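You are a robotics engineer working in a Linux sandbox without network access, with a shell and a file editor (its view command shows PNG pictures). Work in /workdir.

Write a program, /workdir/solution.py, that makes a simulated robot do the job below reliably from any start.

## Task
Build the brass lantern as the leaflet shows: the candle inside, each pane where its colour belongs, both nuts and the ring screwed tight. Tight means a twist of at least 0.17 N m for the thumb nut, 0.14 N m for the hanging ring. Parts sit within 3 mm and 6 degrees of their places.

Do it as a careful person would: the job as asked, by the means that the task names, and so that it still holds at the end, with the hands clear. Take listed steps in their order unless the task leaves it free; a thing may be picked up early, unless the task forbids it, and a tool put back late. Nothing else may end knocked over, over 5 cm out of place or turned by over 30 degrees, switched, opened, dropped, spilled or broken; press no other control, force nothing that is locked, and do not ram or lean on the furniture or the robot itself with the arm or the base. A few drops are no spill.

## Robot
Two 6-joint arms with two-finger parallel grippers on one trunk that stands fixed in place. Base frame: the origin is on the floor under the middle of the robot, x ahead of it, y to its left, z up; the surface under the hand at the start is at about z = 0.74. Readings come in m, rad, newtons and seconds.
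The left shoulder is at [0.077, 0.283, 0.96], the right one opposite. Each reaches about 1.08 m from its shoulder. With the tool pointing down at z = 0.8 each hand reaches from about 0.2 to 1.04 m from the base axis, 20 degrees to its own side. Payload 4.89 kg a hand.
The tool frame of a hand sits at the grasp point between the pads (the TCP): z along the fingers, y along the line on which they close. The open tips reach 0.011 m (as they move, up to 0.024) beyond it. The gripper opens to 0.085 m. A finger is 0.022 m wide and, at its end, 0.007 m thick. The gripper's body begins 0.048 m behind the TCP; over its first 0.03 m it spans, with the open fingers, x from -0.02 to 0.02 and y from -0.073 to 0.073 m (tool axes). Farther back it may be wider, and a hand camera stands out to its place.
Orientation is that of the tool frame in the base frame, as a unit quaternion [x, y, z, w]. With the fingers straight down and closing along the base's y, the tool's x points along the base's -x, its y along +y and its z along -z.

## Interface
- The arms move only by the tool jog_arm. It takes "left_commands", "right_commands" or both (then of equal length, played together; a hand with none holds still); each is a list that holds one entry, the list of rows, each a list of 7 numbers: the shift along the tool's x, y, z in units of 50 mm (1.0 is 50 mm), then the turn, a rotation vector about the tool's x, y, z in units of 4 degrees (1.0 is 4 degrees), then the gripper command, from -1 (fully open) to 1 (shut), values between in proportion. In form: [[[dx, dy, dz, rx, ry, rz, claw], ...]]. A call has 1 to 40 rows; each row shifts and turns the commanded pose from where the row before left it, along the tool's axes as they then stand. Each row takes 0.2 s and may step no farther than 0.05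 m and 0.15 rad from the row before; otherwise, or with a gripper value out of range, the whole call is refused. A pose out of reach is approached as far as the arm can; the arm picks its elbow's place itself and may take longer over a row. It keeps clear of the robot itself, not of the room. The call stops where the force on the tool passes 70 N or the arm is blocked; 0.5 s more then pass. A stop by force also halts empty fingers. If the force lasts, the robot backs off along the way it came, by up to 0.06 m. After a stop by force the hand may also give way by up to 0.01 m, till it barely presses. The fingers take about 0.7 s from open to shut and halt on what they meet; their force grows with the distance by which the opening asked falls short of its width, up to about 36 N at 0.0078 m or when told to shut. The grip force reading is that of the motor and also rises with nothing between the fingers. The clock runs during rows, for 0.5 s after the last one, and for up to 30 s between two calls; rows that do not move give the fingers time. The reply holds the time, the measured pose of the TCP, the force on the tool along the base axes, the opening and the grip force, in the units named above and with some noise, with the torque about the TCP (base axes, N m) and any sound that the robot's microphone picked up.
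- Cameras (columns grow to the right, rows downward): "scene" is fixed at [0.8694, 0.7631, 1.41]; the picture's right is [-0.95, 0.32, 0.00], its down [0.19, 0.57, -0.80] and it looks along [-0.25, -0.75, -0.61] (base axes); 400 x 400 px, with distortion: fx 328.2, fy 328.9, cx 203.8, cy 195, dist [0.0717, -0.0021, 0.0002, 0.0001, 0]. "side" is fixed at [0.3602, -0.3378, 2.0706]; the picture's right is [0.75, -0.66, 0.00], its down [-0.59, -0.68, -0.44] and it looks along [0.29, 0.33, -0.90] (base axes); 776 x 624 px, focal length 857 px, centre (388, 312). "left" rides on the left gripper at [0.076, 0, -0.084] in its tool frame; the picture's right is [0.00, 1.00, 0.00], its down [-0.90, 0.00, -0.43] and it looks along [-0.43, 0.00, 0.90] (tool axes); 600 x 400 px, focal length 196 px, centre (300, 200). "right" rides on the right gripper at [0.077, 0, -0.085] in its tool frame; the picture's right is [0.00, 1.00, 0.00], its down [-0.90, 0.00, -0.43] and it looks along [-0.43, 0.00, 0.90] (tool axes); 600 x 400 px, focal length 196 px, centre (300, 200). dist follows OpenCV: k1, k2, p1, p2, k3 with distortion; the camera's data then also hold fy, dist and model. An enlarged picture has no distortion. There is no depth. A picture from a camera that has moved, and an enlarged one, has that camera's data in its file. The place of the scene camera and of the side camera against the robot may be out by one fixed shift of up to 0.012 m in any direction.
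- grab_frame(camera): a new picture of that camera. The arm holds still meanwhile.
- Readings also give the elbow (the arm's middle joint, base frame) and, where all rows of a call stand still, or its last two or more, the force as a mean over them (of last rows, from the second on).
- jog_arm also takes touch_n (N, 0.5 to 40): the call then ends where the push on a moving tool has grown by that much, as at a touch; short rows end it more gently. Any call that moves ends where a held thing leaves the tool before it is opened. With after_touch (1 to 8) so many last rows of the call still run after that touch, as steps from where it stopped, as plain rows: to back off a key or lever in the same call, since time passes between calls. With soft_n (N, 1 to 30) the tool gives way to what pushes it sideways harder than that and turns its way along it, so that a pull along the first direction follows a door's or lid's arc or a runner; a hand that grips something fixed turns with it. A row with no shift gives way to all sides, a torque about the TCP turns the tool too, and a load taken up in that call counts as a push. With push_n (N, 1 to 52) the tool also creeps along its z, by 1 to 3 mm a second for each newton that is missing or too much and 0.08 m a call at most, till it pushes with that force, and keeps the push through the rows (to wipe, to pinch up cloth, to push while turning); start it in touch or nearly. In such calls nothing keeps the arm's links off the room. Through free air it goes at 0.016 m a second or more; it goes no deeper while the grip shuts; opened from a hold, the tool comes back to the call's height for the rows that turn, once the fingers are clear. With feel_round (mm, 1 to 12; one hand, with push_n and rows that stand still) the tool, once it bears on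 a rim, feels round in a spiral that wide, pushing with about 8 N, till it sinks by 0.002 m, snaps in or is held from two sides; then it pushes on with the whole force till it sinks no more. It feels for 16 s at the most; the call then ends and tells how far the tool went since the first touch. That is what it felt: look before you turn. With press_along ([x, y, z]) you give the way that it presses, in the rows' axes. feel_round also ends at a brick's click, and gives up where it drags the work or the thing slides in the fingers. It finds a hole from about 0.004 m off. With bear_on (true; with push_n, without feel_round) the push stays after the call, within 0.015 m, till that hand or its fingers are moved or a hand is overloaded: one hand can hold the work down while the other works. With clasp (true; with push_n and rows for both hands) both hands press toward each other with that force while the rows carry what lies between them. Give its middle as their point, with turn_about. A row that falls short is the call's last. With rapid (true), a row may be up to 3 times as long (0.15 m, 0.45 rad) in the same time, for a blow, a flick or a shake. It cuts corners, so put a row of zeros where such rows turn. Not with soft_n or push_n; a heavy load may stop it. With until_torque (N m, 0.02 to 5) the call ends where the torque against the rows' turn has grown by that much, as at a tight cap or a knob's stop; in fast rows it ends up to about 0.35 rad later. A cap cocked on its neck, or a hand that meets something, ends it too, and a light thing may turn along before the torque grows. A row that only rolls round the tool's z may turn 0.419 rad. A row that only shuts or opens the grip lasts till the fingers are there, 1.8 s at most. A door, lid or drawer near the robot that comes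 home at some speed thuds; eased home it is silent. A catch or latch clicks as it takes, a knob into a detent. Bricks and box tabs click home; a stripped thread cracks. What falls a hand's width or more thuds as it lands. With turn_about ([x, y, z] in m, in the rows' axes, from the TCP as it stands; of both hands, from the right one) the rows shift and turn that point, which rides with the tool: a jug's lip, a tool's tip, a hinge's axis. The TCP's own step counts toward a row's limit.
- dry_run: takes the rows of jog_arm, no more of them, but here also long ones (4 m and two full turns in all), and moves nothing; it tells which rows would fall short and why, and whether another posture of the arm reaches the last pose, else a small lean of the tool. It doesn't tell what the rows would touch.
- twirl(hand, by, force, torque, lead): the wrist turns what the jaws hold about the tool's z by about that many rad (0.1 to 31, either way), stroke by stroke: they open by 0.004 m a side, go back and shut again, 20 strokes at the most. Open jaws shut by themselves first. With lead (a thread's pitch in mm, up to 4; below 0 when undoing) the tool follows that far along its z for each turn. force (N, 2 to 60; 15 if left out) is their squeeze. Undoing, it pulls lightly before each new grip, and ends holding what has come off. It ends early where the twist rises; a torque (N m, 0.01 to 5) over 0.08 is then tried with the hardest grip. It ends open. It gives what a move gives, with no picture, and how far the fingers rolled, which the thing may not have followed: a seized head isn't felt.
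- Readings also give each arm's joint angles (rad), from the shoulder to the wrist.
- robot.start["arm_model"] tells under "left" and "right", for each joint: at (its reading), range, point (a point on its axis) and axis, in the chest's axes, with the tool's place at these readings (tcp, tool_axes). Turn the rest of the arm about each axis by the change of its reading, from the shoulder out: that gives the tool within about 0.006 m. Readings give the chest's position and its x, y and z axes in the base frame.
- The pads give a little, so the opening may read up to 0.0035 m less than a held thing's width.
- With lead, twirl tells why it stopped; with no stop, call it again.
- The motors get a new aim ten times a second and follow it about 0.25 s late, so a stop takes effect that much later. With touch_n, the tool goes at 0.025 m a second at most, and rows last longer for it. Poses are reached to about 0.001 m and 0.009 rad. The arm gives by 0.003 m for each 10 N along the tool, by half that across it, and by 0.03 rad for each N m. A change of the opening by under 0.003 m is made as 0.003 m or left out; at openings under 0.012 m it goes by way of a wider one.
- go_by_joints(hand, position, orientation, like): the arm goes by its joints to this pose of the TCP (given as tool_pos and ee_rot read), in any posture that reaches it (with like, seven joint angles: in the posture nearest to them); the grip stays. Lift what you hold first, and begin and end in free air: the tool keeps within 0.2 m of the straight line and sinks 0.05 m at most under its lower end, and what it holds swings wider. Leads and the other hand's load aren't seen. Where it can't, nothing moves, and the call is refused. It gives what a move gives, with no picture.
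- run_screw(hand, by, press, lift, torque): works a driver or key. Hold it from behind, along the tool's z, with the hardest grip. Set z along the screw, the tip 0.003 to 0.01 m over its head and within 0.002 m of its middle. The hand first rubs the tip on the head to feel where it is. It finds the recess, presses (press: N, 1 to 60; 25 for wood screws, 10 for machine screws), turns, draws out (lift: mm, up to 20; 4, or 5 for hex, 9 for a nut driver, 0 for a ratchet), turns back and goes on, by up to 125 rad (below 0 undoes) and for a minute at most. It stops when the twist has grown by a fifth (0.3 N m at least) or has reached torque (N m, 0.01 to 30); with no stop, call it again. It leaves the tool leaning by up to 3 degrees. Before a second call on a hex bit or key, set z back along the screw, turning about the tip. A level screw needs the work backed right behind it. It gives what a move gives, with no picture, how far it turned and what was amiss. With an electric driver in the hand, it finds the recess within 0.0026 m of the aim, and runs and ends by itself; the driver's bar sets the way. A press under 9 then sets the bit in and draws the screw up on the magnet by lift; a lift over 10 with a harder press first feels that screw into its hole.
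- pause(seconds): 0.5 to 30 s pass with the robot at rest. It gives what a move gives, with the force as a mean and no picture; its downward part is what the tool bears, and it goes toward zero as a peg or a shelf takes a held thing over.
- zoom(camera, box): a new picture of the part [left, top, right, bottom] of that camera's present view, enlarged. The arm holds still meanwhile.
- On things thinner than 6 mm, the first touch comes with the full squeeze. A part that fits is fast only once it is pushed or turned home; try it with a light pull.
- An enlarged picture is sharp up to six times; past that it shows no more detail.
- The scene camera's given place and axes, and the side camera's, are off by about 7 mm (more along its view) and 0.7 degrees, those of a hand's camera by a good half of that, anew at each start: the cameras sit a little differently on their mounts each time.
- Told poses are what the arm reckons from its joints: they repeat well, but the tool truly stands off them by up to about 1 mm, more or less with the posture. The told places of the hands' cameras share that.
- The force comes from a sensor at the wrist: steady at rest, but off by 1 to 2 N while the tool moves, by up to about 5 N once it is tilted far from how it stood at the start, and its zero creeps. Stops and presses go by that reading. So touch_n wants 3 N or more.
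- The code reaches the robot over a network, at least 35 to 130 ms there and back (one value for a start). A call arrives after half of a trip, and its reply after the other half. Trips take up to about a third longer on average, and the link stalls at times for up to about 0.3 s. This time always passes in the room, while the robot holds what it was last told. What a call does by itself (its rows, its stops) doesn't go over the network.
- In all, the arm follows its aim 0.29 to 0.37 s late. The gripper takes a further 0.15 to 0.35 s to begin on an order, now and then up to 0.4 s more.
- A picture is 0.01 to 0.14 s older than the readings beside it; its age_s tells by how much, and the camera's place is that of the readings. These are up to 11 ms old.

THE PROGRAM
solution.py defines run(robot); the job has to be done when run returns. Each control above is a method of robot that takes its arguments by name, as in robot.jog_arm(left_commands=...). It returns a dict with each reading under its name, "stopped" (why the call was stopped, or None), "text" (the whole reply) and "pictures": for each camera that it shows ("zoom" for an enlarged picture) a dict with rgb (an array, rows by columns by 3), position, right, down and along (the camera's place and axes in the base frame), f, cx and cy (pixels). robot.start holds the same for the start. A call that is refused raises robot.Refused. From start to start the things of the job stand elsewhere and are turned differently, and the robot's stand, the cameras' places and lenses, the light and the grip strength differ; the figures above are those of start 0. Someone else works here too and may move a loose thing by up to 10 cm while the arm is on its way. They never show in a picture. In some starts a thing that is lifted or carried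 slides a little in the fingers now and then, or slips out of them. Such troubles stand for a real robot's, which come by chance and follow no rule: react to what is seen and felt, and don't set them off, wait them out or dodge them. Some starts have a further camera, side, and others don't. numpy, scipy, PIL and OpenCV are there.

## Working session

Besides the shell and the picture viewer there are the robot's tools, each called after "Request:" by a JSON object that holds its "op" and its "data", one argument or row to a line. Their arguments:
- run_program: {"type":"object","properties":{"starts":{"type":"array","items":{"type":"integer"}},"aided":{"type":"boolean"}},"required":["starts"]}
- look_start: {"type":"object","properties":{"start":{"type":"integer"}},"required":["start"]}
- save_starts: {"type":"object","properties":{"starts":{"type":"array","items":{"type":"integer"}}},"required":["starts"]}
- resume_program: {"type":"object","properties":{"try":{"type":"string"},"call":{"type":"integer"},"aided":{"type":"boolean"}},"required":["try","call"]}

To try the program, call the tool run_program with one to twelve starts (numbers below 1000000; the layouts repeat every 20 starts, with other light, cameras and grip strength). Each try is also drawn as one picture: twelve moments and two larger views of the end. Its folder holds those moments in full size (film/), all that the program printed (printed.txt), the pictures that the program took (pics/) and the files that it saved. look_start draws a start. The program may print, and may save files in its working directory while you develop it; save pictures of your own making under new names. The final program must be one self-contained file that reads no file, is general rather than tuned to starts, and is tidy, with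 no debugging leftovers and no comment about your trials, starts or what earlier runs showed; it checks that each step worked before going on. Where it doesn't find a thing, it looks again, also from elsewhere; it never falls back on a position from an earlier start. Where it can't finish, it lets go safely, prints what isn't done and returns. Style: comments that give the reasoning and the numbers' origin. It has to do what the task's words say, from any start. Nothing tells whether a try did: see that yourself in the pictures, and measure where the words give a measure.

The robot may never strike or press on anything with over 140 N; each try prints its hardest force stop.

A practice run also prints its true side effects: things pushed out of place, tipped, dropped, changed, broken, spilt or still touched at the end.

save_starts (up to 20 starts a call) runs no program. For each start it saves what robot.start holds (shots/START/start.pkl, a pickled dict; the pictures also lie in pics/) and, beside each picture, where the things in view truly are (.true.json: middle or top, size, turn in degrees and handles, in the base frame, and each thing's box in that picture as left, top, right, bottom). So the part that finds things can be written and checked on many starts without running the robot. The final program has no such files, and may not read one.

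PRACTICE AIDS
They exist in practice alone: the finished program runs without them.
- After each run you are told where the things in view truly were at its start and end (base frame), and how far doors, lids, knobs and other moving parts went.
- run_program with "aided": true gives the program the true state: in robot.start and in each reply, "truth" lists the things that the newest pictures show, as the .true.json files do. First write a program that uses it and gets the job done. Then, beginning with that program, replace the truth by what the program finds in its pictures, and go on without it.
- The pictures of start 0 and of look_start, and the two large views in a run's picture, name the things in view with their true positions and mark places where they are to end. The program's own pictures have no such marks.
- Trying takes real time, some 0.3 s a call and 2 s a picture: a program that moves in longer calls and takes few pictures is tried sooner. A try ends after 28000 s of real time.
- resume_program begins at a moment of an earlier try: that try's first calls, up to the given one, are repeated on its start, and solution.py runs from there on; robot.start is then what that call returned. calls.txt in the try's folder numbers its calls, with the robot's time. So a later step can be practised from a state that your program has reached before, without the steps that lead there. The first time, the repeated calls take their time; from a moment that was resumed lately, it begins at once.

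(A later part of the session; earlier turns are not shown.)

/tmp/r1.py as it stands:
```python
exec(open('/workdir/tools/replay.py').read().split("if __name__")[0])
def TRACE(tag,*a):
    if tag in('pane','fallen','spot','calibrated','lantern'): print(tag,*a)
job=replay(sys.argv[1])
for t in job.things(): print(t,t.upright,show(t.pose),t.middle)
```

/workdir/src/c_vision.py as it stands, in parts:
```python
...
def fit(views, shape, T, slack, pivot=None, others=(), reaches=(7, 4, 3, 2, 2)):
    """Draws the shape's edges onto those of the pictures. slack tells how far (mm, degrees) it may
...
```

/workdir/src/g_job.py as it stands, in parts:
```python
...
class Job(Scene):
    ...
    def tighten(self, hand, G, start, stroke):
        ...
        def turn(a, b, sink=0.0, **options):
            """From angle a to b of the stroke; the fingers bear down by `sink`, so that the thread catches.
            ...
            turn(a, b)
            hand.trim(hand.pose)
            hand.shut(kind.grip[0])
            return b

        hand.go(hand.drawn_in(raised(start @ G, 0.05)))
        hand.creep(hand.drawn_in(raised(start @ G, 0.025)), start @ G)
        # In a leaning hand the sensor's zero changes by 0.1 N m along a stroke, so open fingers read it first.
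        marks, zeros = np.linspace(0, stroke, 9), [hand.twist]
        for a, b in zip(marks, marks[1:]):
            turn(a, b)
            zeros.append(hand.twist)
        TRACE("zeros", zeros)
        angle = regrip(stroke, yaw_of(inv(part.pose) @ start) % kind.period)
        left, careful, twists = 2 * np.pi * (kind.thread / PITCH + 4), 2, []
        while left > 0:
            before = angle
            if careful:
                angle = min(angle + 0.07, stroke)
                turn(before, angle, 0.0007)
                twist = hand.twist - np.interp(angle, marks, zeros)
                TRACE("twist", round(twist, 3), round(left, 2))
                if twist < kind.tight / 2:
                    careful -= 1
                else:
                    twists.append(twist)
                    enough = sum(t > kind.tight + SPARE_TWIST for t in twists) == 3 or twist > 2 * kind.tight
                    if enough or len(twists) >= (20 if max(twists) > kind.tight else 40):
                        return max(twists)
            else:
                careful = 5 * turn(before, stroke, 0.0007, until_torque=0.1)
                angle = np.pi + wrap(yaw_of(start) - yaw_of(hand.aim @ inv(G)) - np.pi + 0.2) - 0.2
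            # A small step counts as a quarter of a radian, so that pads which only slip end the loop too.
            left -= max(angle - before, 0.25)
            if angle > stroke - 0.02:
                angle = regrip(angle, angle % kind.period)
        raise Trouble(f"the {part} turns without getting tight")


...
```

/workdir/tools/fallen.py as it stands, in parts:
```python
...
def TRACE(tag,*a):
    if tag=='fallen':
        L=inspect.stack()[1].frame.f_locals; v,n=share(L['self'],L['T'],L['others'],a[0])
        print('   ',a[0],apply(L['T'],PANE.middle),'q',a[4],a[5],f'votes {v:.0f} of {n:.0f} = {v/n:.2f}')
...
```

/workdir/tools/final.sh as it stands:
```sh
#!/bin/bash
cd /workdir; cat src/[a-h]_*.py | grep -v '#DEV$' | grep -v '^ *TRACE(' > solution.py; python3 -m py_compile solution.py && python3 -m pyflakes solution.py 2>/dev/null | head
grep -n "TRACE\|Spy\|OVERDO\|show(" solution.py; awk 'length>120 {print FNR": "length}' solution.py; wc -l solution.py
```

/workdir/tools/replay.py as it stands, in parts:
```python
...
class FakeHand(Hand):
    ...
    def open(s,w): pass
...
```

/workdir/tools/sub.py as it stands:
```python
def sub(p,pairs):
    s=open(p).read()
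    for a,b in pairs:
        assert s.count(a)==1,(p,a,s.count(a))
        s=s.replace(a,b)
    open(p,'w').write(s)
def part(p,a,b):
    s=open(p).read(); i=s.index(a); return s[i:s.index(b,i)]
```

```bash
cd /workdir; cat runs/026_start967798/log.txt | grep -v "^ *\[.*jog_arm l 1  " | cut -c1-170 | sed 's/jog_arm//; s/{.until_torque.: 0.1}/UT/; s/STOP.*/STOP/' | awk '/^TWIST/{printf "%s ",$2; next} {print}'
```

```text
[0.88 0.04 0.88]
    [2]  r 17  t=710.1 p=[ 450.2 -519.9 1060.3] F=[ 0.1  0.4 -1.2] T=[-0.05  0.02 -0.01] w=85.3 q7=-0.588
    [3]  l 8  t=712.3 p=[874.6  41.4 970.1] F=[-0.7 -0.4  0.4] T=[ 0.06 -0.05 -0.01] w=35.6 q7=-0.166
LOCATE 001_locate_frame frame q 0.92  moved [-0.04  0.71  0.  ] [-0.  -0.   0.1]
    [5]  l 15  t=716.5 p=[864.3  41.6 970. ] F=[-0.4  0.9  0.8] T=[-0.15 -0.04 -0.07] w=35.6 q7=1.354
    [6]  l 14 {'touch_n': 4} t=719.9 p=[875.1  35.5 919.7] F=[-0.9  1.   0.5] T=[-0.16 -0.11 -0.1 ] w=35.6 q7=1.356
    [7]  l 3  t=721.1 p=[874.5  36.5 919.2] F=[-1.4  0.2  0.6] T=[-0.04 -0.16 -0.09] w=35.6 q7=0.976
    [8]  l 3  t=722.4 p=[873.5  38.2 919.8] F=[-1.  -0.3  0.5] T=[ 0.02 -0.09 -0.06] w=35.6 q7=0.597
    [9]  l 3  t=723.6 p=[873.6  39.3 920. ] F=[-0.9 -0.3 -0.5] T=[ 0.04 -0.13 -0.01] w=35.6 q7=0.22
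    [10]  l 3  t=724.9 p=[873.   41.3 919.1] F=[-0.3  0.2  0.1] T=[-0.03 -0.01 -0.06] w=35.6 q7=-0.159
    [11]  l 3  t=726.1 p=[874.2  42.3 919.5] F=[-0.2 -1.   0.4] T=[0.13 0.01 0.  ] w=35.6 q7=-0.532
    [12]  l 3  t=727.3 p=[875.   43.1 919.8] F=[-0.3 -0.6 -0.3] T=[ 0.06 -0.02  0.01] w=35.6 q7=-0.916
    [13]  l 3  t=728.8 p=[876.4  43.7 919.7] F=[-0.2 -0.9  1.4] T=[ 0.16  0.01 -0.01] w=35.6 q7=-1.297
    [14]  l 3  t=730.0 p=[878.3  43.7 918.6] F=[ 0.5 -0.6  0.7] T=[ 0.09  0.09 -0.05] w=35.6 q7=-1.672
ZEROS [-0.1, -0.09, -0.06, -0.01, -0.06, 0.0, 0.01, -0.01, -0.05]
    [15]  l 22  t=735.1 p=[874.4  37.  919.8] F=[-1.   1.3  1.3] T=[-0.2 -0.1 -0.1] w=35.6 q7=1.353
0.018 0.016     [19]  l 21 UT t=745.0 p=[879.8  44.8 919.3] F=[2.6 1.6 2.8] T=[ 0.22 -0.09  0.02] w=24.8 q7=-1.67
    [21]  l 22  t=751.3 p=[874.   36.9 919.4] F=[-1.1  0.6  1. ] T=[-0.11 -0.12 -0.07] w=35.6 q7=1.356
    [23]  l 22 UT t=759.2 p=[879.5  43.6 919.3] F=[ 6.7 -1.4  0.8] T=[0.22 0.   0.02] w=24.8 q7=-1.676
    [25]  l 22  t=765.9 p=[874.1  37.1 920.4] F=[-0.9  1.1  0.7] T=[-0.18 -0.1  -0.1 ] w=35.6 q7=1.353
    [27]  l 22 UT t=771.9 p=[874.9  43.4 920.7] F=[-0.3 -0.5  1.6] T=[-0.02 -0.06 -0.04] w=24.8 q7=-0.386 STOP
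0.072 0.011 0.048 0.006 0.064     [33]  l 7 UT t=778.1 p=[879.6  44.4 920.3] F=[3.2 1.3 2.6] T=[ 0.17 -0.03  0.03] w=24.8 q7=-1.66
    [35]  l 22  t=784.9 p=[875.5  36.8 921. ] F=[-1.4  1.1  0.8] T=[-0.16 -0.17 -0.13] w=35.6 q7=1.356
    [37]  l 22 UT t=790.3 p=[874.1  41.8 920.2] F=[ 0.8 -0.2  0.9] T=[-0.09 -0.13 -0.07] w=24.8 q7=-0.051 STOP
0.105 0.104 0.102 0.081 0.069 0.027 0.049 0.017     [46]  l 8 UT t=799.3 p=[879.5  44.4 920.1] F=[ 5.8 -0.7  2.3] T=[0.13 0.13 0.  ] w=24.8 q7=-1.663
    [48]  l 22  t=806.3 p=[875.   37.  920.6] F=[-0.7  0.9  0.3] T=[-0.15 -0.08 -0.07] w=35.6 q7=1.356
    [50]  l 22 UT t=810.8 p=[873.6  41.6 920.3] F=[-0.1 -0.1  0.6] T=[-0.05 -0.08 -0.07] w=24.8 q7=0.176 STOP
0.055 0.055 0.084 0.074 0.055     [56]  l 11 UT t=817.8 p=[879.8  44.8 920.1] F=[4.1 1.  1.4] T=[ 0.1   0.2  -0.02] w=24.8 q7=-1.66
    [58]  l 22  t=824.6 p=[874.4  36.5 920.2] F=[-1.   0.5  0.7] T=[-0.09 -0.1  -0.06] w=35.6 q7=1.361
    [60]  l 22 UT t=834.1 p=[880.2  43.5 919.9] F=[ 8.8 -2.3  1.8] T=[ 0.23 -0.05  0.03] w=24.8 q7=-1.667
    [62]  l 22  t=840.8 p=[874.4  37.3 920.3] F=[-0.8  0.3  0.6] T=[-0.04 -0.09 -0.06] w=35.6 q7=1.358
    [64]  l 22 UT t=848.9 p=[879.5  43.8 920.2] F=[ 7.8 -1.5  1.5] T=[ 0.16 -0.03  0.05] w=24.8 q7=-1.667
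    [66]  l 22  t=855.6 p=[873.7  37.2 921. ] F=[-1.7  0.7  0.5] T=[-0.12 -0.21 -0.1 ] w=35.6 q7=1.354
    [68]  l 22 UT t=860.6 p=[873.7  41.6 920.5] F=[-0.7 -0.3  0.4] T=[-0.14  0.01 -0.09] w=24.8 q7=0.155 STOP
0.038 0.058 0.037 0.097 0.072 0.06     [75]  l 11 UT t=868.9 p=[880.7  44.7 920.3] F=[ 9.  -0.4  3. ] T=[ 0.14 -0.04  0.05] w=24.8 q7=-1.67
    [77]  l 22  t=875.6 p=[874.6  37.3 920.1] F=[-0.9  1.2  1. ] T=[-0.18 -0.08 -0.09] w=35.6 q7=1.353
    [79]  l 22 UT t=880.4 p=[874.7  42.4 920.2] F=[ 0.3 -0.1  0.5] T=[ 0.11 -0.15  0.  ] w=24.8 q7=-0.03 STOP
0.102 0.087 0.066 0.074 0.032 0.031 0.04     [87]  l 9 UT t=889.0 p=[880.1  43.5 920.6] F=[ 9.2 -2.3  2.2] T=[0.12 0.22 0.01] w=24.8 q7=-1.674
    [89]  l 22  t=896.4 p=[874.9  37.1 920.6] F=[-1.   1.4  1. ] T=[-0.21 -0.11 -0.1 ] w=35.6 q7=1.349
    [91]  l 22 UT t=901.4 p=[875.4  41.8 920.7] F=[ 0.6 -1.2  0.9] T=[-0.03  0.03 -0.05] w=24.8 q7=-0.066 STOP
0.087 0.052 0.08 0.068 0.057 0.035     [98]  l 9 UT t=908.9 p=[880.1  44.4 920.6] F=[10.  -2.2  2.4] T=[0.15 0.18 0.03] w=24.8 q7=-1.676
    [100]  l 22  t=916.0 p=[874.1  37.6 920.8] F=[-1.5  0.6  0.9] T=[-0.11 -0.17 -0.09] w=36.0 q7=1.347
    [102]  l 22 UT t=924.5 p=[880.6  44.9 920.4] F=[4.  2.1 2.4] T=[ 0.23 -0.06  0.01] w=24.8 q7=-1.667
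    [104]  l 22  t=931.2 p=[874.1  36.6 920.4] F=[-1.9  0.7  0.7] T=[-0.11 -0.24 -0.11] w=35.6 q7=1.353
    [106]  l 22 UT t=936.1 p=[873.7  42.9 920.3] F=[-1.4 -0.8  0.5] T=[-0.06 -0.23 -0.06] w=24.8 q7=-0.052 STOP
0.076 0.074 0.092 0.06 0.059 0.057     [113]  l 9 UT t=943.6 p=[880.9  43.8 920.2] F=[ 7.7 -0.1  0.8] T=[0.09 0.07 0.05] w=24.8 q7=-1.662
    [115]  l 22  t=950.3 p=[874.9  36.9 920.9] F=[-1.5  0.1  0.6] T=[-0.04 -0.16 -0.08] w=36.8 q7=1.358
    [117]  l 22 UT t=954.2 p=[875.1  39.9 920.3] F=[ 0.7 -0.2  0.1] T=[-0.09  0.   -0.07] w=24.8 q7=0.391 STOP
-0.007 -0.007 0.006 0.026 0.046     [123]  l 13 UT t=962.8 p=[880.   43.8 920.3] F=[ 5.8 -2.3  0.6] T=[0.08 0.06 0.03] w=24.8 q7=-1.665 STOP
    [125]  l 20  t=969.1 p=[873.9  37.9 921. ] F=[-1.   0.5  0.7] T=[-0.08 -0.09 -0.08] w=36.0 q7=1.077
0.141 0.177 0.241 0.275 0.319     [133]  l 10  t=978.6 p=[873.9  38.2 969.8] F=[-1.8  0.6  0. ] T=[-0.07 -0.23 -0.07] w=36.0 q7=0.714
LOCATE 002_locate_frame frame q 0.92  moved [-1.4  -1.53 -0.  ] [ 0.   -0.   -1.16]
    [135]  l 19  t=983.5 p=[ 448.7  520.  1060.2] F=[-0.8  0.5  0.3] T=[-0.03 -0.11 -0.03] w=36.0 q7=-0.588
    [136]  r 17  t=987.6 p=[ 835.9 -134.6 1078.7] F=[ 0.3 -1.4 -2. ] T=[0.36 0.01 0.03] w=85.3 q7=-1.229
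SIDE 003_side_frame frame q 0.88  moved [ 0.06 -1.55 -0.06] [-0.02  0.01  0.17]
SEEN 004_seen_nut nut q 0.75  moved [ 0.14 -0.04  0.42] [ 0. -0.  0.]
```

```bash
cd /workdir; export OMP_NUM_THREADS=1; cat > /tmp/e4.py <<'E'
exec(open('tools/sub.py').read())
sub('src/g_job.py',[
('''np.linspace(0, stroke, 9), [hand.twist]''','''np.linspace(0, stroke, 13), [hand.twist]'''),
('''        TRACE("zeros", zeros)
''','''        zero = np.polynomial.Polynomial.fit(marks, zeros, 3)
        TRACE("zeros", zeros)
'''),
('''hand.twist - np.interp(angle, marks, zeros)''','''hand.twist - zero(angle)'''),
('''                careful = 5 * turn(before, stroke, 0.0007, until_torque=0.1)
''','''                seated = turn(before, stroke, 0.0007, until_torque=0.1)
                careful, twists = (5, twists) if seated else (0, [])
'''),
])
E
python /tmp/e4.py; tools/final.sh; python - <<'E'
s=[11013,22217,33307,44418,55519,66612,77708,88803,99915,123404,234500,345601]
print([x%20 for x in s])
E
```

```text
1723 solution.py
[13, 17, 7, 18, 19, 12, 8, 3, 15, 4, 0, 1]
```

Request:
{"op": "run_program", "data": {
  "starts": [11013,22217,33307,44418,55519,66612,77708,88803,99915,123404,234500,345601]
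}}

```text
start 11013: the program ran to its end; ended at 1145 s after 589 calls; force stops 0; side effects: none; picture: runs/027_start11013/film.png
truly, at the start (base frame, m): lantern frame middle [0.61, 0.029, 0.814], turned 18.0 degrees; green pane middle [0.634, 0.333, 0.802], turned -91.0 degrees; red pane middle [0.633, 0.258, 0.802], turned -91.0 degrees; blue pane middle [0.632, 0.183, 0.802], turned -91.0 degrees; red pane middle [0.708, -0.149, 0.802], turned -87.0 degrees; blue pane middle [0.712, -0.224, 0.802], turned -87.0 degrees; green pane middle [0.716, -0.299, 0.802], turned -87.0 degrees; pillar candle middle [0.538, 0.22, 0.776], turned 96.0 degrees; lantern roof middle [0.506, -0.388, 0.781], turned 37.0 degrees; thumb nut middle [0.503, 0.294, 0.755], turned -167.0 degrees; thumb nut middle [0.807, 0.267, 0.755], turned 87.0 degrees; hanging ring middle [0.446, -0.003, 0.748], turned 37.0 degrees; pane rack middle [0.712, -0.224, 0.753], turned -87.0 degrees; pane rack middle [0.633, 0.258, 0.753], turned -91.0 degrees; leaflet middle [0.9, -0.038, 0.873], turned -80.0 degrees
truly, at the end (base frame, m): lantern frame middle [0.61, 0.029, 0.814], turned 18.0 degrees; green pane middle [0.594, 0.077, 0.818], turned -162.0 degrees; red pane middle [0.644, 0.066, 0.818], turned -42.0 degrees; blue pane middle [0.561, 0.04, 0.818], turned -102.0 degrees; red pane middle [0.576, -0.008, 0.818], turned 137.0 degrees; blue pane middle [0.659, 0.019, 0.818], turned -102.0 degrees; green pane middle [0.626, -0.018, 0.818], turned 17.0 degrees; pillar candle middle [0.61, 0.029, 0.8], turned 68.0 degrees; lantern roof middle [0.61, 0.03, 0.915], turned 18.0 degrees; thumb nut middle [0.686, 0.054, 0.892], turned 176.0 degrees; thumb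 nut middle [0.534, 0.005, 0.892], turned 75.0 degrees; hanging ring middle [0.61, 0.03, 0.972], turned 37.0 degrees; pane rack middle [0.633, 0.258, 0.753], turned -91.0 degrees
Looking again, because no green pane was found.
Looking again, because the right hand closed to 0.0 mm instead of 24 mm.
The nut took 0.23 N m (0.17 is asked).
The nut took 0.23 N m (0.17 is asked).
The ring took 0.22 N m (0.14 is asked).
The lantern is built.

start 22217: the program ran to its end; ended at 1058 s after 506 calls; force stops 0; side effects: none; picture: runs/027_start22217/film.png
truly, at the start (base frame, m): lantern frame middle [0.706, 0.015, 0.814], turned 120.0 degrees; green pane middle [0.778, 0.329, 0.802], turned -122.0 degrees; red pane middle [0.738, 0.265, 0.802], turned -122.0 degrees; blue pane middle [0.698, 0.202, 0.802], turned -122.0 degrees; red pane middle [0.815, -0.204, 0.802], turned -101.0 degrees; blue pane middle [0.8, -0.277, 0.802], turned -101.0 degrees; green pane middle [0.786, -0.351, 0.802], turned -101.0 degrees; pillar candle middle [0.884, 0.167, 0.776], turned 105.0 degrees; lantern roof middle [0.623, -0.396, 0.781], turned -24.0 degrees; thumb nut middle [0.567, -0.018, 0.755], turned -36.0 degrees; thumb nut middle [0.884, 0.062, 0.755], turned -149.0 degrees; hanging ring middle [0.896, -0.005, 0.748], turned -177.0 degrees; pane rack middle [0.738, 0.265, 0.753], turned -122.0 degrees; pane rack middle [0.8, -0.277, 0.753], turned -101.0 degrees
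truly, at the end (base frame, m): lantern frame middle [0.707, 0.014, 0.814], turned 120.0 degrees; green pane middle [0.751, 0.039, 0.818], turned 120.0 degrees; red pane middle [0.664, 0.039, 0.818], turned -120.0 degrees; blue pane middle [0.707, 0.065, 0.818], turned 180.0 degrees; red pane middle [0.75, -0.012, 0.818], turned -120.0 degrees; blue pane middle [0.707, -0.036, 0.818], turned -180.0 degrees; green pane middle [0.663, -0.012, 0.818], turned 120.0 degrees; pillar candle middle [0.706, 0.014, 0.8], turned 119.0 degrees; lantern roof middle [0.707, 0.014, 0.915], turned -60.0 degrees; thumb nut middle [0.747, -0.055, 0.892], turned -131.0 degrees; thumb nut middle [0.667, 0.083, 0.892], turned 163.0 degrees; hanging ring middle [0.707, 0.014, 0.972], turned 62.0 degrees
The nut took 0.30 N m (0.17 is asked).
The nut took 0.28 N m (0.17 is asked).
The ring took 0.27 N m (0.14 is asked).
The lantern is built.

start 33307: the program ran to its end; ended at 1065 s after 506 calls; force stops 0; side effects: none; picture: runs/027_start33307/film.png
truly, at the start (base frame, m): lantern frame middle [0.696, -0.002, 0.814], turned 2.0 degrees; green pane middle [0.736, 0.375, 0.802], turned -68.0 degrees; red pane middle [0.764, 0.305, 0.802], turned -68.0 degrees; blue pane middle [0.792, 0.235, 0.802], turned -68.0 degrees; red pane middle [0.779, -0.214, 0.802], turned -71.0 degrees; blue pane middle [0.803, -0.285, 0.802], turned -71.0 degrees; green pane middle [0.827, -0.356, 0.802], turned -71.0 degrees; pillar candle middle [0.542, -0.102, 0.776], turned -44.0 degrees; lantern roof middle [0.578, -0.343, 0.781], turned 77.0 degrees; thumb nut middle [0.782, 0.125, 0.755], turned -38.0 degrees; thumb nut middle [0.659, 0.242, 0.755], turned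 -59.0 degrees; hanging ring middle [0.691, -0.136, 0.748], turned -86.0 degrees; pane rack middle [0.803, -0.285, 0.753], turned -71.0 degrees; pane rack middle [0.764, 0.305, 0.753], turned -68.0 degrees
truly, at the end (base frame, m): lantern frame middle [0.696, -0.002, 0.814], turned 1.0 degrees; green pane middle [0.695, 0.048, 0.818], turned 1.0 degrees; red pane middle [0.74, 0.025, 0.818], turned -59.0 degrees; blue pane middle [0.653, 0.022, 0.818], turned 61.0 degrees; red pane middle [0.654, -0.028, 0.818], turned -59.0 degrees; blue pane middle [0.741, -0.026, 0.818], turned 61.0 degrees; green pane middle [0.698, -0.053, 0.818], turned 1.0 degrees; pillar candle middle [0.696, -0.002, 0.8], turned -58.0 degrees; lantern roof middle [0.697, -0.002, 0.915], turned -179.0 degrees; thumb nut middle [0.616, -0.004, 0.892], turned -71.0 degrees; thumb nut middle [0.776, 0.0, 0.892], turned -93.0 degrees; hanging ring middle [0.697, -0.002, 0.972], turned -162.0 degrees
The nut took 0.27 N m (0.17 is asked).
The nut took 0.33 N m (0.17 is asked).
The ring took 0.25 N m (0.14 is asked).
The lantern is built.

start 44418: the program ran to its end; ended at 1157 s after 537 calls; force stops 0; side effects: none; picture: runs/027_start44418/film.png
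truly, at the start (base frame, m): lantern frame middle [0.798, 0.045, 0.814], turned 178.0 degrees; green pane middle [0.829, 0.338, 0.802], turned -80.0 degrees; red pane middle [0.842, 0.264, 0.802], turned -80.0 degrees; blue pane middle [0.855, 0.191, 0.802], turned -80.0 degrees; red pane middle [0.824, -0.15, 0.802], turned -88.0 degrees; blue pane middle [0.828, -0.225, 0.802], turned -88.0 degrees; green pane middle [0.831, -0.3, 0.802], turned -88.0 degrees; pillar candle middle [0.722, 0.275, 0.776], turned -7.0 degrees; lantern roof middle [0.635, -0.216, 0.781], turned 41.0 degrees; thumb nut middle [0.696, 0.221, 0.755], turned 54.0 degrees; thumb nut middle [0.583, 0.432, 0.755], turned -8.0 degrees; hanging ring middle [0.642, -0.016, 0.748], turned 125.0 degrees; pane rack middle [0.842, 0.264, 0.753], turned -80.0 degrees; pane rack middle [0.828, -0.225, 0.753], turned -88.0 degrees
truly, at the end (base frame, m): lantern frame middle [0.798, 0.046, 0.814], turned 178.0 degrees; green pane middle [0.801, 0.096, 0.818], turned -2.0 degrees; red pane middle [0.843, 0.07, 0.818], turned -62.0 degrees; blue pane middle [0.756, 0.072, 0.818], turned 58.0 degrees; red pane middle [0.754, 0.022, 0.818], turned 118.0 degrees; blue pane middle [0.841, 0.019, 0.818], turned -122.0 degrees; green pane middle [0.797, -0.005, 0.818], turned -2.0 degrees; pillar candle middle [0.799, 0.046, 0.8], turned -10.0 degrees; lantern roof middle [0.798, 0.046, 0.915], turned -2.0 degrees; thumb nut middle [0.719, 0.049, 0.892], turned 17.0 degrees; thumb nut middle [0.878, 0.043, 0.892], turned -71.0 degrees; hanging ring middle [0.798, 0.046, 0.972], turned 118.0 degrees
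The nut took 0.30 N m (0.17 is asked).
The nut took 0.29 N m (0.17 is asked).
The ring took 0.26 N m (0.14 is asked).
The lantern is built.

start 55519: the program ran to its end; ended at 1051 s after 541 calls; force stops 0; side effects: none; picture: runs/027_start55519/film.png
truly, at the start (base frame, m): lantern frame middle [0.553, 0.074, 0.814], turned 175.0 degrees; green pane middle [0.646, 0.385, 0.802], turned -68.0 degrees; red pane middle [0.674, 0.315, 0.802], turned -68.0 degrees; blue pane middle [0.701, 0.245, 0.802], turned -68.0 degrees; red pane middle [0.675, -0.164, 0.802], turned -108.0 degrees; blue pane middle [0.651, -0.235, 0.802], turned -108.0 degrees; green pane middle [0.628, -0.306, 0.802], turned -108.0 degrees; pillar candle middle [0.51, 0.235, 0.776], turned -86.0 degrees; lantern roof middle [0.47, -0.205, 0.781], turned 173.0 degrees; thumb nut middle [0.526, 0.426, 0.755], turned 34.0 degrees; thumb nut middle [0.457, 0.189, 0.755], turned 111.0 degrees; hanging ring middle [0.459, -0.085, 0.748], turned -89.0 degrees; pane rack middle [0.651, -0.235, 0.753], turned -108.0 degrees; pane rack middle [0.674, 0.315, 0.753], turned -68.0 degrees
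truly, at the end (base frame, m): lantern frame middle [0.554, 0.075, 0.814], turned 175.0 degrees; green pane middle [0.558, 0.124, 0.818], turned -5.0 degrees; red pane middle [0.599, 0.096, 0.818], turned -65.0 degrees; blue pane middle [0.513, 0.104, 0.818], turned 55.0 degrees; red pane middle [0.508, 0.053, 0.818], turned -65.0 degrees; blue pane middle [0.595, 0.046, 0.818], turned -125.0 degrees; green pane middle [0.55, 0.025, 0.818], turned 175.0 degrees; pillar candle middle [0.553, 0.075, 0.8], turned -91.0 degrees; lantern roof middle [0.554, 0.075, 0.915], turned 175.0 degrees; thumb nut middle [0.474, 0.082, 0.892], turned -22.0 degrees; thumb nut middle [0.633, 0.067, 0.892], turned 82.0 degrees; hanging ring middle [0.554, 0.075, 0.972], turned 45.0 degrees; pane rack middle [0.674, 0.315, 0.753], turned -68.0 degrees
Looking again, because the ring is not where it was.
The nut took 0.34 N m (0.17 is asked).
The nut took 0.37 N m (0.17 is asked).
The ring took 0.25 N m (0.14 is asked).
The lantern is built.

start 66612: the program ran to its end; ended at 1085 s after 552 calls; force stops 0; side effects: none; picture: runs/027_start66612/film.png
truly, at the start (base frame, m): lantern frame middle [0.691, 0.047, 0.814], turned -88.0 degrees; green pane middle [0.793, 0.399, 0.802], turned -99.0 degrees; red pane middle [0.782, 0.325, 0.802], turned -99.0 degrees; blue pane middle [0.77, 0.251, 0.802], turned -99.0 degrees; red pane middle [0.693, -0.187, 0.802], turned -79.0 degrees; blue pane middle [0.707, -0.261, 0.802], turned -79.0 degrees; green pane middle [0.721, -0.335, 0.802], turned -79.0 degrees; pillar candle middle [0.568, 0.022, 0.776], turned 98.0 degrees; lantern roof middle [0.565, -0.214, 0.781], turned 94.0 degrees; thumb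 nut middle [0.68, 0.331, 0.755], turned -100.0 degrees; thumb nut middle [0.572, 0.144, 0.755], turned 101.0 degrees; hanging ring middle [0.738, -0.096, 0.748], turned 114.0 degrees; pane rack middle [0.707, -0.261, 0.753], turned -79.0 degrees; pane rack middle [0.782, 0.325, 0.753], turned -99.0 degrees
truly, at the end (base frame, m): lantern frame middle [0.69, 0.046, 0.814], turned -89.0 degrees; green pane middle [0.74, 0.048, 0.818], turned 91.0 degrees; red pane middle [0.664, 0.089, 0.818], turned -149.0 degrees; blue pane middle [0.714, 0.09, 0.818], turned 151.0 degrees; red pane middle [0.717, 0.003, 0.818], turned 31.0 degrees; blue pane middle [0.667, 0.002, 0.818], turned -29.0 degrees; green pane middle [0.641, 0.045, 0.818], turned 91.0 degrees; pillar candle middle [0.69, 0.046, 0.8], turned 24.0 degrees; lantern roof middle [0.689, 0.046, 0.915], turned 91.0 degrees; thumb nut middle [0.692, -0.034, 0.892], turned 170.0 degrees; thumb nut middle [0.688, 0.126, 0.892], turned 25.0 degrees; hanging ring middle [0.689, 0.046, 0.972], turned -147.0 degrees
The nut took 0.24 N m (0.17 is asked).
The nut took 0.23 N m (0.17 is asked).
The ring took 0.25 N m (0.14 is asked).
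The lantern is built.

start 77708: the program ran to its end; ended at 1094 s after 527 calls; force stops 0; side effects: none; picture: runs/027_start77708/film.png
truly, at the start (base frame, m): lantern frame middle [0.747, 0.015, 0.814], turned 23.0 degrees; green pane middle [0.92, 0.345, 0.802], turned -111.0 degrees; red pane middle [0.894, 0.275, 0.802], turned -111.0 degrees; blue pane middle [0.867, 0.204, 0.802], turned -111.0 degrees; red pane middle [0.914, -0.071, 0.802], turned -83.0 degrees; blue pane middle [0.923, -0.145, 0.802], turned -83.0 degrees; green pane middle [0.933, -0.22, 0.802], turned -83.0 degrees; pillar candle middle [0.79, 0.15, 0.776], turned 98.0 degrees; lantern roof middle [0.738, -0.245, 0.781], turned -68.0 degrees; thumb nut middle [0.682, 0.222, 0.755], turned -119.0 degrees; thumb nut middle [0.616, 0.23, 0.755], turned 145.0 degrees; hanging ring middle [0.894, 0.005, 0.748], turned -1.0 degrees; pane rack middle [0.894, 0.275, 0.753], turned -111.0 degrees; pane rack middle [0.923, -0.145, 0.753], turned -83.0 degrees
truly, at the end (base frame, m): lantern frame middle [0.747, 0.016, 0.814], turned 23.0 degrees; green pane middle [0.727, 0.062, 0.818], turned -157.0 degrees; red pane middle [0.778, 0.056, 0.818], turned 143.0 degrees; blue pane middle [0.698, 0.023, 0.818], turned 83.0 degrees; red pane middle [0.717, -0.024, 0.818], turned -37.0 degrees; blue pane middle [0.797, 0.009, 0.818], turned -97.0 degrees; green pane middle [0.767, -0.031, 0.818], turned 23.0 degrees; pillar candle middle [0.747, 0.016, 0.8], turned 46.0 degrees; lantern roof middle [0.747, 0.015, 0.915], turned 22.0 degrees; thumb nut middle [0.673, -0.015, 0.892], turned -131.0 degrees; thumb nut middle [0.821, 0.047, 0.892], turned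 129.0 degrees; hanging ring middle [0.747, 0.015, 0.972], turned 145.0 degrees
The nut took 0.35 N m (0.17 is asked).
The nut took 0.35 N m (0.17 is asked).
The ring took 0.25 N m (0.14 is asked).
The lantern is built.

start 88803: the program ran to its end; ended at 1232 s after 610 calls; force stops 0; side effects: none; picture: runs/027_start88803/film.png
truly, at the start (base frame, m): lantern frame middle [0.805, 0.003, 0.814], turned -91.0 degrees; green pane middle [0.759, 0.38, 0.802], turned -102.0 degrees; red pane middle [0.743, 0.307, 0.802], turned -102.0 degrees; blue pane middle [0.727, 0.233, 0.802], turned -102.0 degrees; red pane middle [0.818, -0.195, 0.802], turned -68.0 degrees; blue pane middle [0.846, -0.265, 0.802], turned -68.0 degrees; green pane middle [0.874, -0.335, 0.802], turned -68.0 degrees; pillar candle middle [0.615, 0.066, 0.776], turned -38.0 degrees; lantern roof middle [0.664, -0.298, 0.781], turned -119.0 degrees; thumb nut middle [0.85, 0.148, 0.755], turned -96.0 degrees; thumb nut middle [0.617, 0.151, 0.755], turned 112.0 degrees; hanging ring middle [0.626, -0.05, 0.748], turned 13.0 degrees; pane rack middle [0.743, 0.307, 0.753], turned -102.0 degrees; pane rack middle [0.846, -0.265, 0.753], turned -68.0 degrees
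truly, at the end (base frame, m): lantern frame middle [0.803, -0.001, 0.814], turned -94.0 degrees; green pane middle [0.753, 0.002, 0.818], turned 86.0 degrees; red pane middle [0.781, 0.044, 0.818], turned -154.0 degrees; blue pane middle [0.832, 0.041, 0.818], turned 146.0 degrees; red pane middle [0.825, -0.046, 0.818], turned 26.0 degrees; blue pane middle [0.776, -0.043, 0.818], turned -34.0 degrees; green pane middle [0.854, -0.005, 0.818], turned 86.0 degrees; pillar candle middle [0.803, -0.001, 0.8], turned -58.0 degrees; lantern roof middle [0.803, -0.001, 0.915], turned -94.0 degrees; thumb nut middle [0.797, -0.081, 0.892], turned -120.0 degrees; thumb nut middle [0.809, 0.079, 0.892], turned 22.0 degrees; hanging ring middle [0.803, -0.001, 0.972], turned 13.0 degrees
Looking again, because the green pane is not seen in its place.
Looking again, because the right hand does not see the ring in the other.
The nut took 0.38 N m (0.17 is asked).
The nut took 0.36 N m (0.17 is asked).
The ring took 0.25 N m (0.14 is asked).
The lantern is built.

start 99915: the program ran to its end; ended at 1159 s after 540 calls; force stops 0; side effects: none; picture: runs/027_start99915/film.png
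truly, at the start (base frame, m): lantern frame middle [0.593, 0.124, 0.814], turned -85.0 degrees; green pane middle [0.739, 0.393, 0.802], turned -94.0 degrees; red pane middle [0.734, 0.319, 0.802], turned -94.0 degrees; blue pane middle [0.728, 0.244, 0.802], turned -94.0 degrees; red pane middle [0.734, -0.075, 0.802], turned -78.0 degrees; blue pane middle [0.749, -0.149, 0.802], turned -78.0 degrees; green pane middle [0.765, -0.222, 0.802], turned -78.0 degrees; pillar candle middle [0.767, 0.069, 0.776], turned 164.0 degrees; lantern roof middle [0.561, -0.276, 0.781], turned 173.0 degrees; thumb nut middle [0.611, 0.305, 0.755], turned 51.0 degrees; thumb nut middle [0.595, 0.252, 0.755], turned 99.0 degrees; hanging ring middle [0.587, -0.041, 0.748], turned -43.0 degrees; pane rack middle [0.734, 0.319, 0.753], turned -94.0 degrees; pane rack middle [0.749, -0.149, 0.753], turned -78.0 degrees
truly, at the end (base frame, m): lantern frame middle [0.59, 0.124, 0.814], turned -89.0 degrees; green pane middle [0.641, 0.124, 0.818], turned 91.0 degrees; red pane middle [0.565, 0.167, 0.818], turned -149.0 degrees; blue pane middle [0.615, 0.167, 0.818], turned 151.0 degrees; red pane middle [0.616, 0.08, 0.818], turned 31.0 degrees; blue pane middle [0.566, 0.08, 0.818], turned -29.0 degrees; green pane middle [0.541, 0.123, 0.818], turned 91.0 degrees; pillar candle middle [0.59, 0.124, 0.8], turned 150.0 degrees; lantern roof middle [0.591, 0.124, 0.915], turned -90.0 degrees; thumb nut middle [0.591, 0.044, 0.892], turned -74.0 degrees; thumb nut middle [0.59, 0.204, 0.892], turned 97.0 degrees; hanging ring middle [0.591, 0.124, 0.972], turned -143.0 degrees
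The nut took 0.31 N m (0.17 is asked).
The nut took 0.29 N m (0.17 is asked).
The ring took 0.25 N m (0.14 is asked).
The lantern is built.

start 123404: the program ran to its end; ended at 1079 s after 528 calls; force stops 0; side effects: none; picture: runs/027_start123404/film.png
truly, at the start (base frame, m): lantern frame middle [0.819, 0.024, 0.814], turned -90.0 degrees; green pane middle [0.784, 0.413, 0.802], turned -69.0 degrees; red pane middle [0.81, 0.343, 0.802], turned -69.0 degrees; blue pane middle [0.836, 0.273, 0.802], turned -69.0 degrees; red pane middle [0.869, -0.166, 0.802], turned -104.0 degrees; blue pane middle [0.851, -0.239, 0.802], turned -104.0 degrees; green pane middle [0.832, -0.312, 0.802], turned -104.0 degrees; pillar candle middle [0.681, 0.07, 0.776], turned 149.0 degrees; lantern roof middle [0.68, -0.27, 0.781], turned -177.0 degrees; thumb nut middle [0.653, 0.145, 0.755], turned -22.0 degrees; thumb nut middle [0.926, 0.276, 0.755], turned 15.0 degrees; hanging ring middle [0.693, 0.002, 0.748], turned 68.0 degrees; pane rack middle [0.81, 0.343, 0.753], turned -69.0 degrees; pane rack middle [0.851, -0.239, 0.753], turned -104.0 degrees
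truly, at the end (base frame, m): lantern frame middle [0.818, 0.025, 0.814], turned -90.0 degrees; green pane middle [0.869, 0.026, 0.818], turned -90.0 degrees; red pane middle [0.794, 0.069, 0.818], turned 30.0 degrees; blue pane middle [0.844, 0.068, 0.818], turned -30.0 degrees; red pane middle [0.843, -0.019, 0.818], turned -150.0 degrees; blue pane middle [0.794, -0.018, 0.818], turned 150.0 degrees; green pane middle [0.768, 0.025, 0.818], turned -90.0 degrees; pillar candle middle [0.818, 0.026, 0.8], turned 133.0 degrees; lantern roof middle [0.818, 0.025, 0.915], turned -90.0 degrees; thumb nut middle [0.818, -0.055, 0.892], turned 4.0 degrees; thumb nut middle [0.819, 0.105, 0.892], turned -83.0 degrees; hanging ring middle [0.818, 0.025, 0.972], turned -40.0 degrees
Looking again, because the ring is not where it was.
The nut took 0.36 N m (0.17 is asked).
The nut took 0.33 N m (0.17 is asked).
The ring took 0.25 N m (0.14 is asked).
The lantern is built.

start 234500: the program ran to its end; ended at 1046 s after 510 calls; force stops 0; side effects: none; picture: runs/027_start234500/film.png
truly, at the start (base frame, m): lantern frame middle [0.697, 0.14, 0.814], turned 59.0 degrees; green pane middle [0.871, 0.344, 0.802], turned -89.0 degrees; red pane middle [0.873, 0.269, 0.802], turned -89.0 degrees; blue pane middle [0.874, 0.194, 0.802], turned -89.0 degrees; red pane middle [0.859, -0.124, 0.802], turned -91.0 degrees; blue pane middle [0.858, -0.199, 0.802], turned -91.0 degrees; green pane middle [0.856, -0.274, 0.802], turned -91.0 degrees; pillar candle middle [0.751, 0.328, 0.776], turned 124.0 degrees; lantern roof middle [0.705, -0.167, 0.781], turned 165.0 degrees; thumb nut middle [0.602, 0.369, 0.755], turned -162.0 degrees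; thumb nut middle [0.658, 0.33, 0.755], turned -31.0 degrees; hanging ring middle [0.898, 0.062, 0.748], turned -114.0 degrees; pane rack middle [0.873, 0.269, 0.753], turned -89.0 degrees
truly, at the end (base frame, m): lantern frame middle [0.698, 0.14, 0.814], turned 60.0 degrees; green pane middle [0.741, 0.115, 0.818], turned -120.0 degrees; red pane middle [0.699, 0.191, 0.818], turned 0.0 degrees; blue pane middle [0.741, 0.165, 0.818], turned -60.0 degrees; red pane middle [0.697, 0.09, 0.818], turned 180.0 degrees; blue pane middle [0.653, 0.115, 0.818], turned -60.0 degrees; green pane middle [0.654, 0.165, 0.818], turned -120.0 degrees; pillar candle middle [0.697, 0.14, 0.8], turned 124.0 degrees; lantern roof middle [0.698, 0.14, 0.915], turned -120.0 degrees; thumb nut middle [0.738, 0.209, 0.892], turned -156.0 degrees; thumb nut middle [0.657, 0.071, 0.892], turned -8.0 degrees; hanging ring middle [0.698, 0.14, 0.972], turned 0.0 degrees
The nut took 0.35 N m (0.17 is asked).
The nut took 0.42 N m (0.17 is asked).
The ring took 0.28 N m (0.14 is asked).
The lantern is built.

start 345601: the program ran to its end; ended at 1102 s after 548 calls; force stops 0; side effects: none; picture: runs/027_start345601/film.png
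truly, at the start (base frame, m): lantern frame middle [0.689, 0.058, 0.814], turned 4.0 degrees; green pane middle [0.754, 0.342, 0.802], turned -69.0 degrees; red pane middle [0.781, 0.273, 0.802], turned -69.0 degrees; blue pane middle [0.808, 0.203, 0.802], turned -69.0 degrees; red pane middle [0.783, -0.106, 0.802], turned -73.0 degrees; blue pane middle [0.805, -0.178, 0.802], turned -73.0 degrees; green pane middle [0.827, -0.25, 0.802], turned -73.0 degrees; pillar candle middle [0.538, 0.215, 0.776], turned 173.0 degrees; lantern roof middle [0.632, -0.198, 0.781], turned 179.0 degrees; thumb nut middle [0.609, 0.207, 0.755], turned 0.0 degrees; thumb nut middle [0.655, 0.407, 0.755], turned -156.0 degrees; hanging ring middle [0.639, -0.097, 0.748], turned 99.0 degrees; pane rack middle [0.805, -0.178, 0.753], turned -73.0 degrees; pane rack middle [0.781, 0.273, 0.753], turned -69.0 degrees
truly, at the end (base frame, m): lantern frame middle [0.688, 0.058, 0.814], turned 5.0 degrees; green pane middle [0.685, 0.109, 0.818], turned 4.0 degrees; red pane middle [0.73, 0.087, 0.818], turned -56.0 degrees; blue pane middle [0.643, 0.081, 0.818], turned 65.0 degrees; red pane middle [0.647, 0.03, 0.818], turned -55.0 degrees; blue pane middle [0.734, 0.037, 0.818], turned 64.0 degrees; green pane middle [0.692, 0.008, 0.818], turned 4.0 degrees; pillar candle middle [0.688, 0.059, 0.8], turned -167.0 degrees; lantern roof middle [0.688, 0.058, 0.915], turned -176.0 degrees; thumb nut middle [0.609, 0.052, 0.892], turned -19.0 degrees; thumb nut middle [0.768, 0.065, 0.892], turned 161.0 degrees; hanging ring middle [0.688, 0.058, 0.972], turned 128.0 degrees
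Looking again, because the nut is not where it was.
The nut took 0.22 N m (0.17 is asked).
The nut took 0.25 N m (0.17 is asked).
The ring took 0.25 N m (0.14 is asked).
The lantern is built.
```

```bash
cd /workdir; export OMP_NUM_THREADS=1; cp solution.py old/final_027.py; cp -r src old/src_run027; (python /tmp/r5.py /tmp/a.pkl runs/027_start[1-3]* > /tmp/a.txt &  python /tmp/r5.py /tmp/b.pkl runs/027_start[4-9]* > /tmp/b.txt; wait); cat /tmp/a.txt /tmp/b.txt; python /tmp/r1.py runs/027_start11013 | head -30; for r in 11013 88803; do ls runs/027_start$r/pics | grep png | sed 's/_zoom.png/z/;s/.png//' | tr '\n' ' '; echo; done
```

```text
027_start11013 0.78 0/19/0 | 0.80 0/0/24 | 0.74 39/0/0 | 0.77 1/0/19 | 0.83 20/0/0 | 0.76 0/1/0
027_start123404 0.83 0/41/0 | 0.82 0/0/50 | 0.77 48/0/0 | 0.81 0/0/63 | 0.79 40/0/0 | 0.75 0/54/0
027_start22217 0.66 6/0/35 | 0.73 26/0/0 | 0.67 0/2/0 | 0.78 0/44/0 | 0.77 0/0/40 | 0.73 55/0/0
027_start234500 0.78 0/36/0 | 0.81 4/0/52 | 0.76 51/0/0 | 0.83 0/0/55 | 0.79 46/0/0 | 0.80 0/42/0
027_start33307 0.67 0/21/0 | 0.74 4/0/18 | 0.72 3/0/0 | 0.74 0/0/62 | 0.83 49/0/0 | 0.77 0/43/0
027_start345601 0.63 0/3/0 | 0.70 0/0/20 | 0.70 32/0/0 | 0.76 0/0/76 | 0.72 54/0/0 | 0.75 0/34/0
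027_start44418 0.76 0/18/0 | 0.80 4/0/20 | 0.75 39/0/0 | 0.78 0/0/49 | 0.76 44/0/0 | 0.81 0/25/0
027_start55519 0.81 0/18/0 | 0.77 3/0/32 | 0.79 31/0/0 | 0.83 0/0/33 | 0.86 26/0/0 | 0.84 0/31/0
027_start66612 0.74 0/17/0 | 0.75 0/0/19 | 0.78 33/0/0 | 0.77 1/0/36 | 0.77 13/0/0 | 0.67 0/35/0
027_start77708 0.82 1/0/26 | 0.73 28/0/0 | 0.63 0/27/0 | 0.76 0/39/0 | 0.80 0/0/46 | 0.78 40/0/0
027_start88803 0.74 1/0/26 | 0.75 21/0/0 | 0.67 0/22/0 | 0.67 0/12/0 | 0.74 0/0/21 | 0.76 19/0/0
027_start99915 0.76 0/0/30 | 0.70 24/0/0 | 0.68 0/24/0 | 0.71 0/4/0 | 0.73 0/0/27 | 0.77 44/0/0
spot 0.52 [0.612 0.024] [('frame', 1, 0.62)]
calibrated right 0.9071261766607173 [ -0.596  -0.05  -11.821] [ 0.289 -0.124 -0.069]
calibrated left 0.8929763732903517 [ 0.827  3.129 -1.247] [0.017 0.559 0.273]
spot 0.59 [ 0.507 -0.387] [('roof', 1, 0.89)]
spot 0.63 [ 0.711 -0.222] [('rack', 1, 0.86)]
spot 0.59 [0.636 0.261] [('rack', 1, 0.84)]
pane 0.78 green 19
pane 0.8 blue 24
pane 0.74 red 39
pane 0.77 blue 19
pane 0.83 red 20
pane 0.76 green 1
fallen green 0.98 [ 0.759 -0.261] 0.002 0.64 (np.float64(8.641071366849113), 'green')
fallen green 0.78 [ 0.753 -0.231] 0.038 0.68 (np.float64(8.288128105247782), 'green')
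fallen green 0.7 [0.678 0.324] 0.002 0.47 (np.float64(21.184152481397764), 'green')
fallen green 0.7 [ 0.753 -0.198] 0.002 0.65 (np.float64(10.415675640243968), 'green')
fallen green 0.66 [0.678 0.24 ] 0.014 0.49 (np.float64(22.664797132836433), 'green')
spot 0.9 [0.504 0.297] [('nut', 1, 0.89), ('nut', 0, 0.42), ('ring', 0, 0.05)]
spot 0.85 [0.81  0.267] [('nut', 1, 0.81), ('nut', 0, 0.57), ('ring', 1, 0.3), ('ring', 0, 0.17)]
spot 0.84 [0.54  0.219] [('candle', 1, 0.88), ('candle', 0, 0.38), ('ring', 1, 0.24), ('ring', 0, 0.23)]
spot 0.77 [ 0.759 -0.255] [('ring', 1, 0.35), ('ring', 0, -0.15)]
spot 0.74 [ 0.756 -0.177] [('ring', 1, 0.3), ('ring', 0, 0.07)]
spot 0.72 [0.438 0.009] [('ring', 1, 0.22), ('ring', 0, 0.72)]
frame True [610.301  29.027 740.   ] [-0.     0.    18.146] [0.61  0.029 0.814]
roof True [ 506.326 -387.758  740.   ] [ 0.    -0.    36.581] [ 0.506 -0.388  0.781]
rack True [ 711.431 -223.724  740.   ] [ 0.    -0.    92.839] [ 0.711 -0.224  0.753]
rack True [633.855 259.243 740.   ] [ 0.   -0.   89.48] [0.634 0.259 0.753]
green pane True [ 715.146 -298.632  748.   ] [ 0.    -0.    92.839] [ 0.715 -0.299  0.802]
blue pane True [ 711.431 -223.724  748.   ] [ 0.    -0.    92.839] [ 0.711 -0.224  0.802]
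red pane True [ 707.717 -148.816  748.   ] [ 0.    -0.    92.839] [ 0.708 -0.149  0.802]
000_left 000_right 000_scene 000_side 007_left 010_left 012_left 014_left 017_left 019_right 021_right 024_right 026_right 029_right 032z 034z 037z 041z 043z 046z 051z 063z 064z 065z 072z 073z 079z 089z 090z 091z 094z 095z 096z 104z 105z 110z 121z 122z 123z 127z 128z 129z 132z 133z 134z 143z 144z 149z 158z 159z 160z 169z 170z 177_left 179_left 182_left 184_left 186_left 189_right 191_right 193_right 196_right 198_right 201z 210z 211z 212z 216z 217z 218z 225z 226z 231z 240z 241z 242z 245z 246z 247z 255z 256z 260z 270z 271z 272z 281z 282z 285z 288z 297_left 299_left 301_left 303_left 305_left 308_right 311_right 313_right 315_right 317_right 319z 323z 331z 332z 333z 340z 341z 345z 355z 356z 357z 362z 363z 366z 439z 442z 443z 448z 456z 457z 458z 461z 462z 463z 468z 469z 473z 539z 542z 543z 547z 553z 557z 569z 578z 579z 580z 585z 586z 591z 638z 642z 643z 
000_left 000_right 000_scene 000_side 007_left 010_left 012_left 014_left 017_left 019_right 021_right 024_right 026_right 029_right 032z 034z 037z 041z 043z 046z 051z 063z 064z 065z 071z 072z 077z 087z 088z 089z 098z 099z 104z 115z 116z 117z 125z 126z 131z 142z 143z 144z 147z 148z 149z 157z 158z 163z 164z 169_left 171_left 174_left 176_left 178_left 180_right 182_right 184_right 186_right 189_right 193z 202z 203z 204z 207z 208z 209z 217z 218z 222z 231z 232z 233z 236z 237z 238z 246z 247z 252z 260z 261z 262z 270z 271z 275z 285z 286z 287z 290z 291z 292z 300z 301z 304z 307z 317z 318z 319z 322z 323z 324z 329z 330z 335z 345z 346z 347z 350z 351z 352z 357z 358z 361z 420z 423z 424z 428z 437z 438z 439z 442z 443z 444z 449z 450z 454z 511z 515z 516z 519z 526z 530z 543_left 545_left 548_left 550_left 552_left 555_right 557_right 559_right 561_right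 563_right 566z 572z 576z 588z 597z 598z 599z 604z 605z 610z 661z 664z 665z 
```

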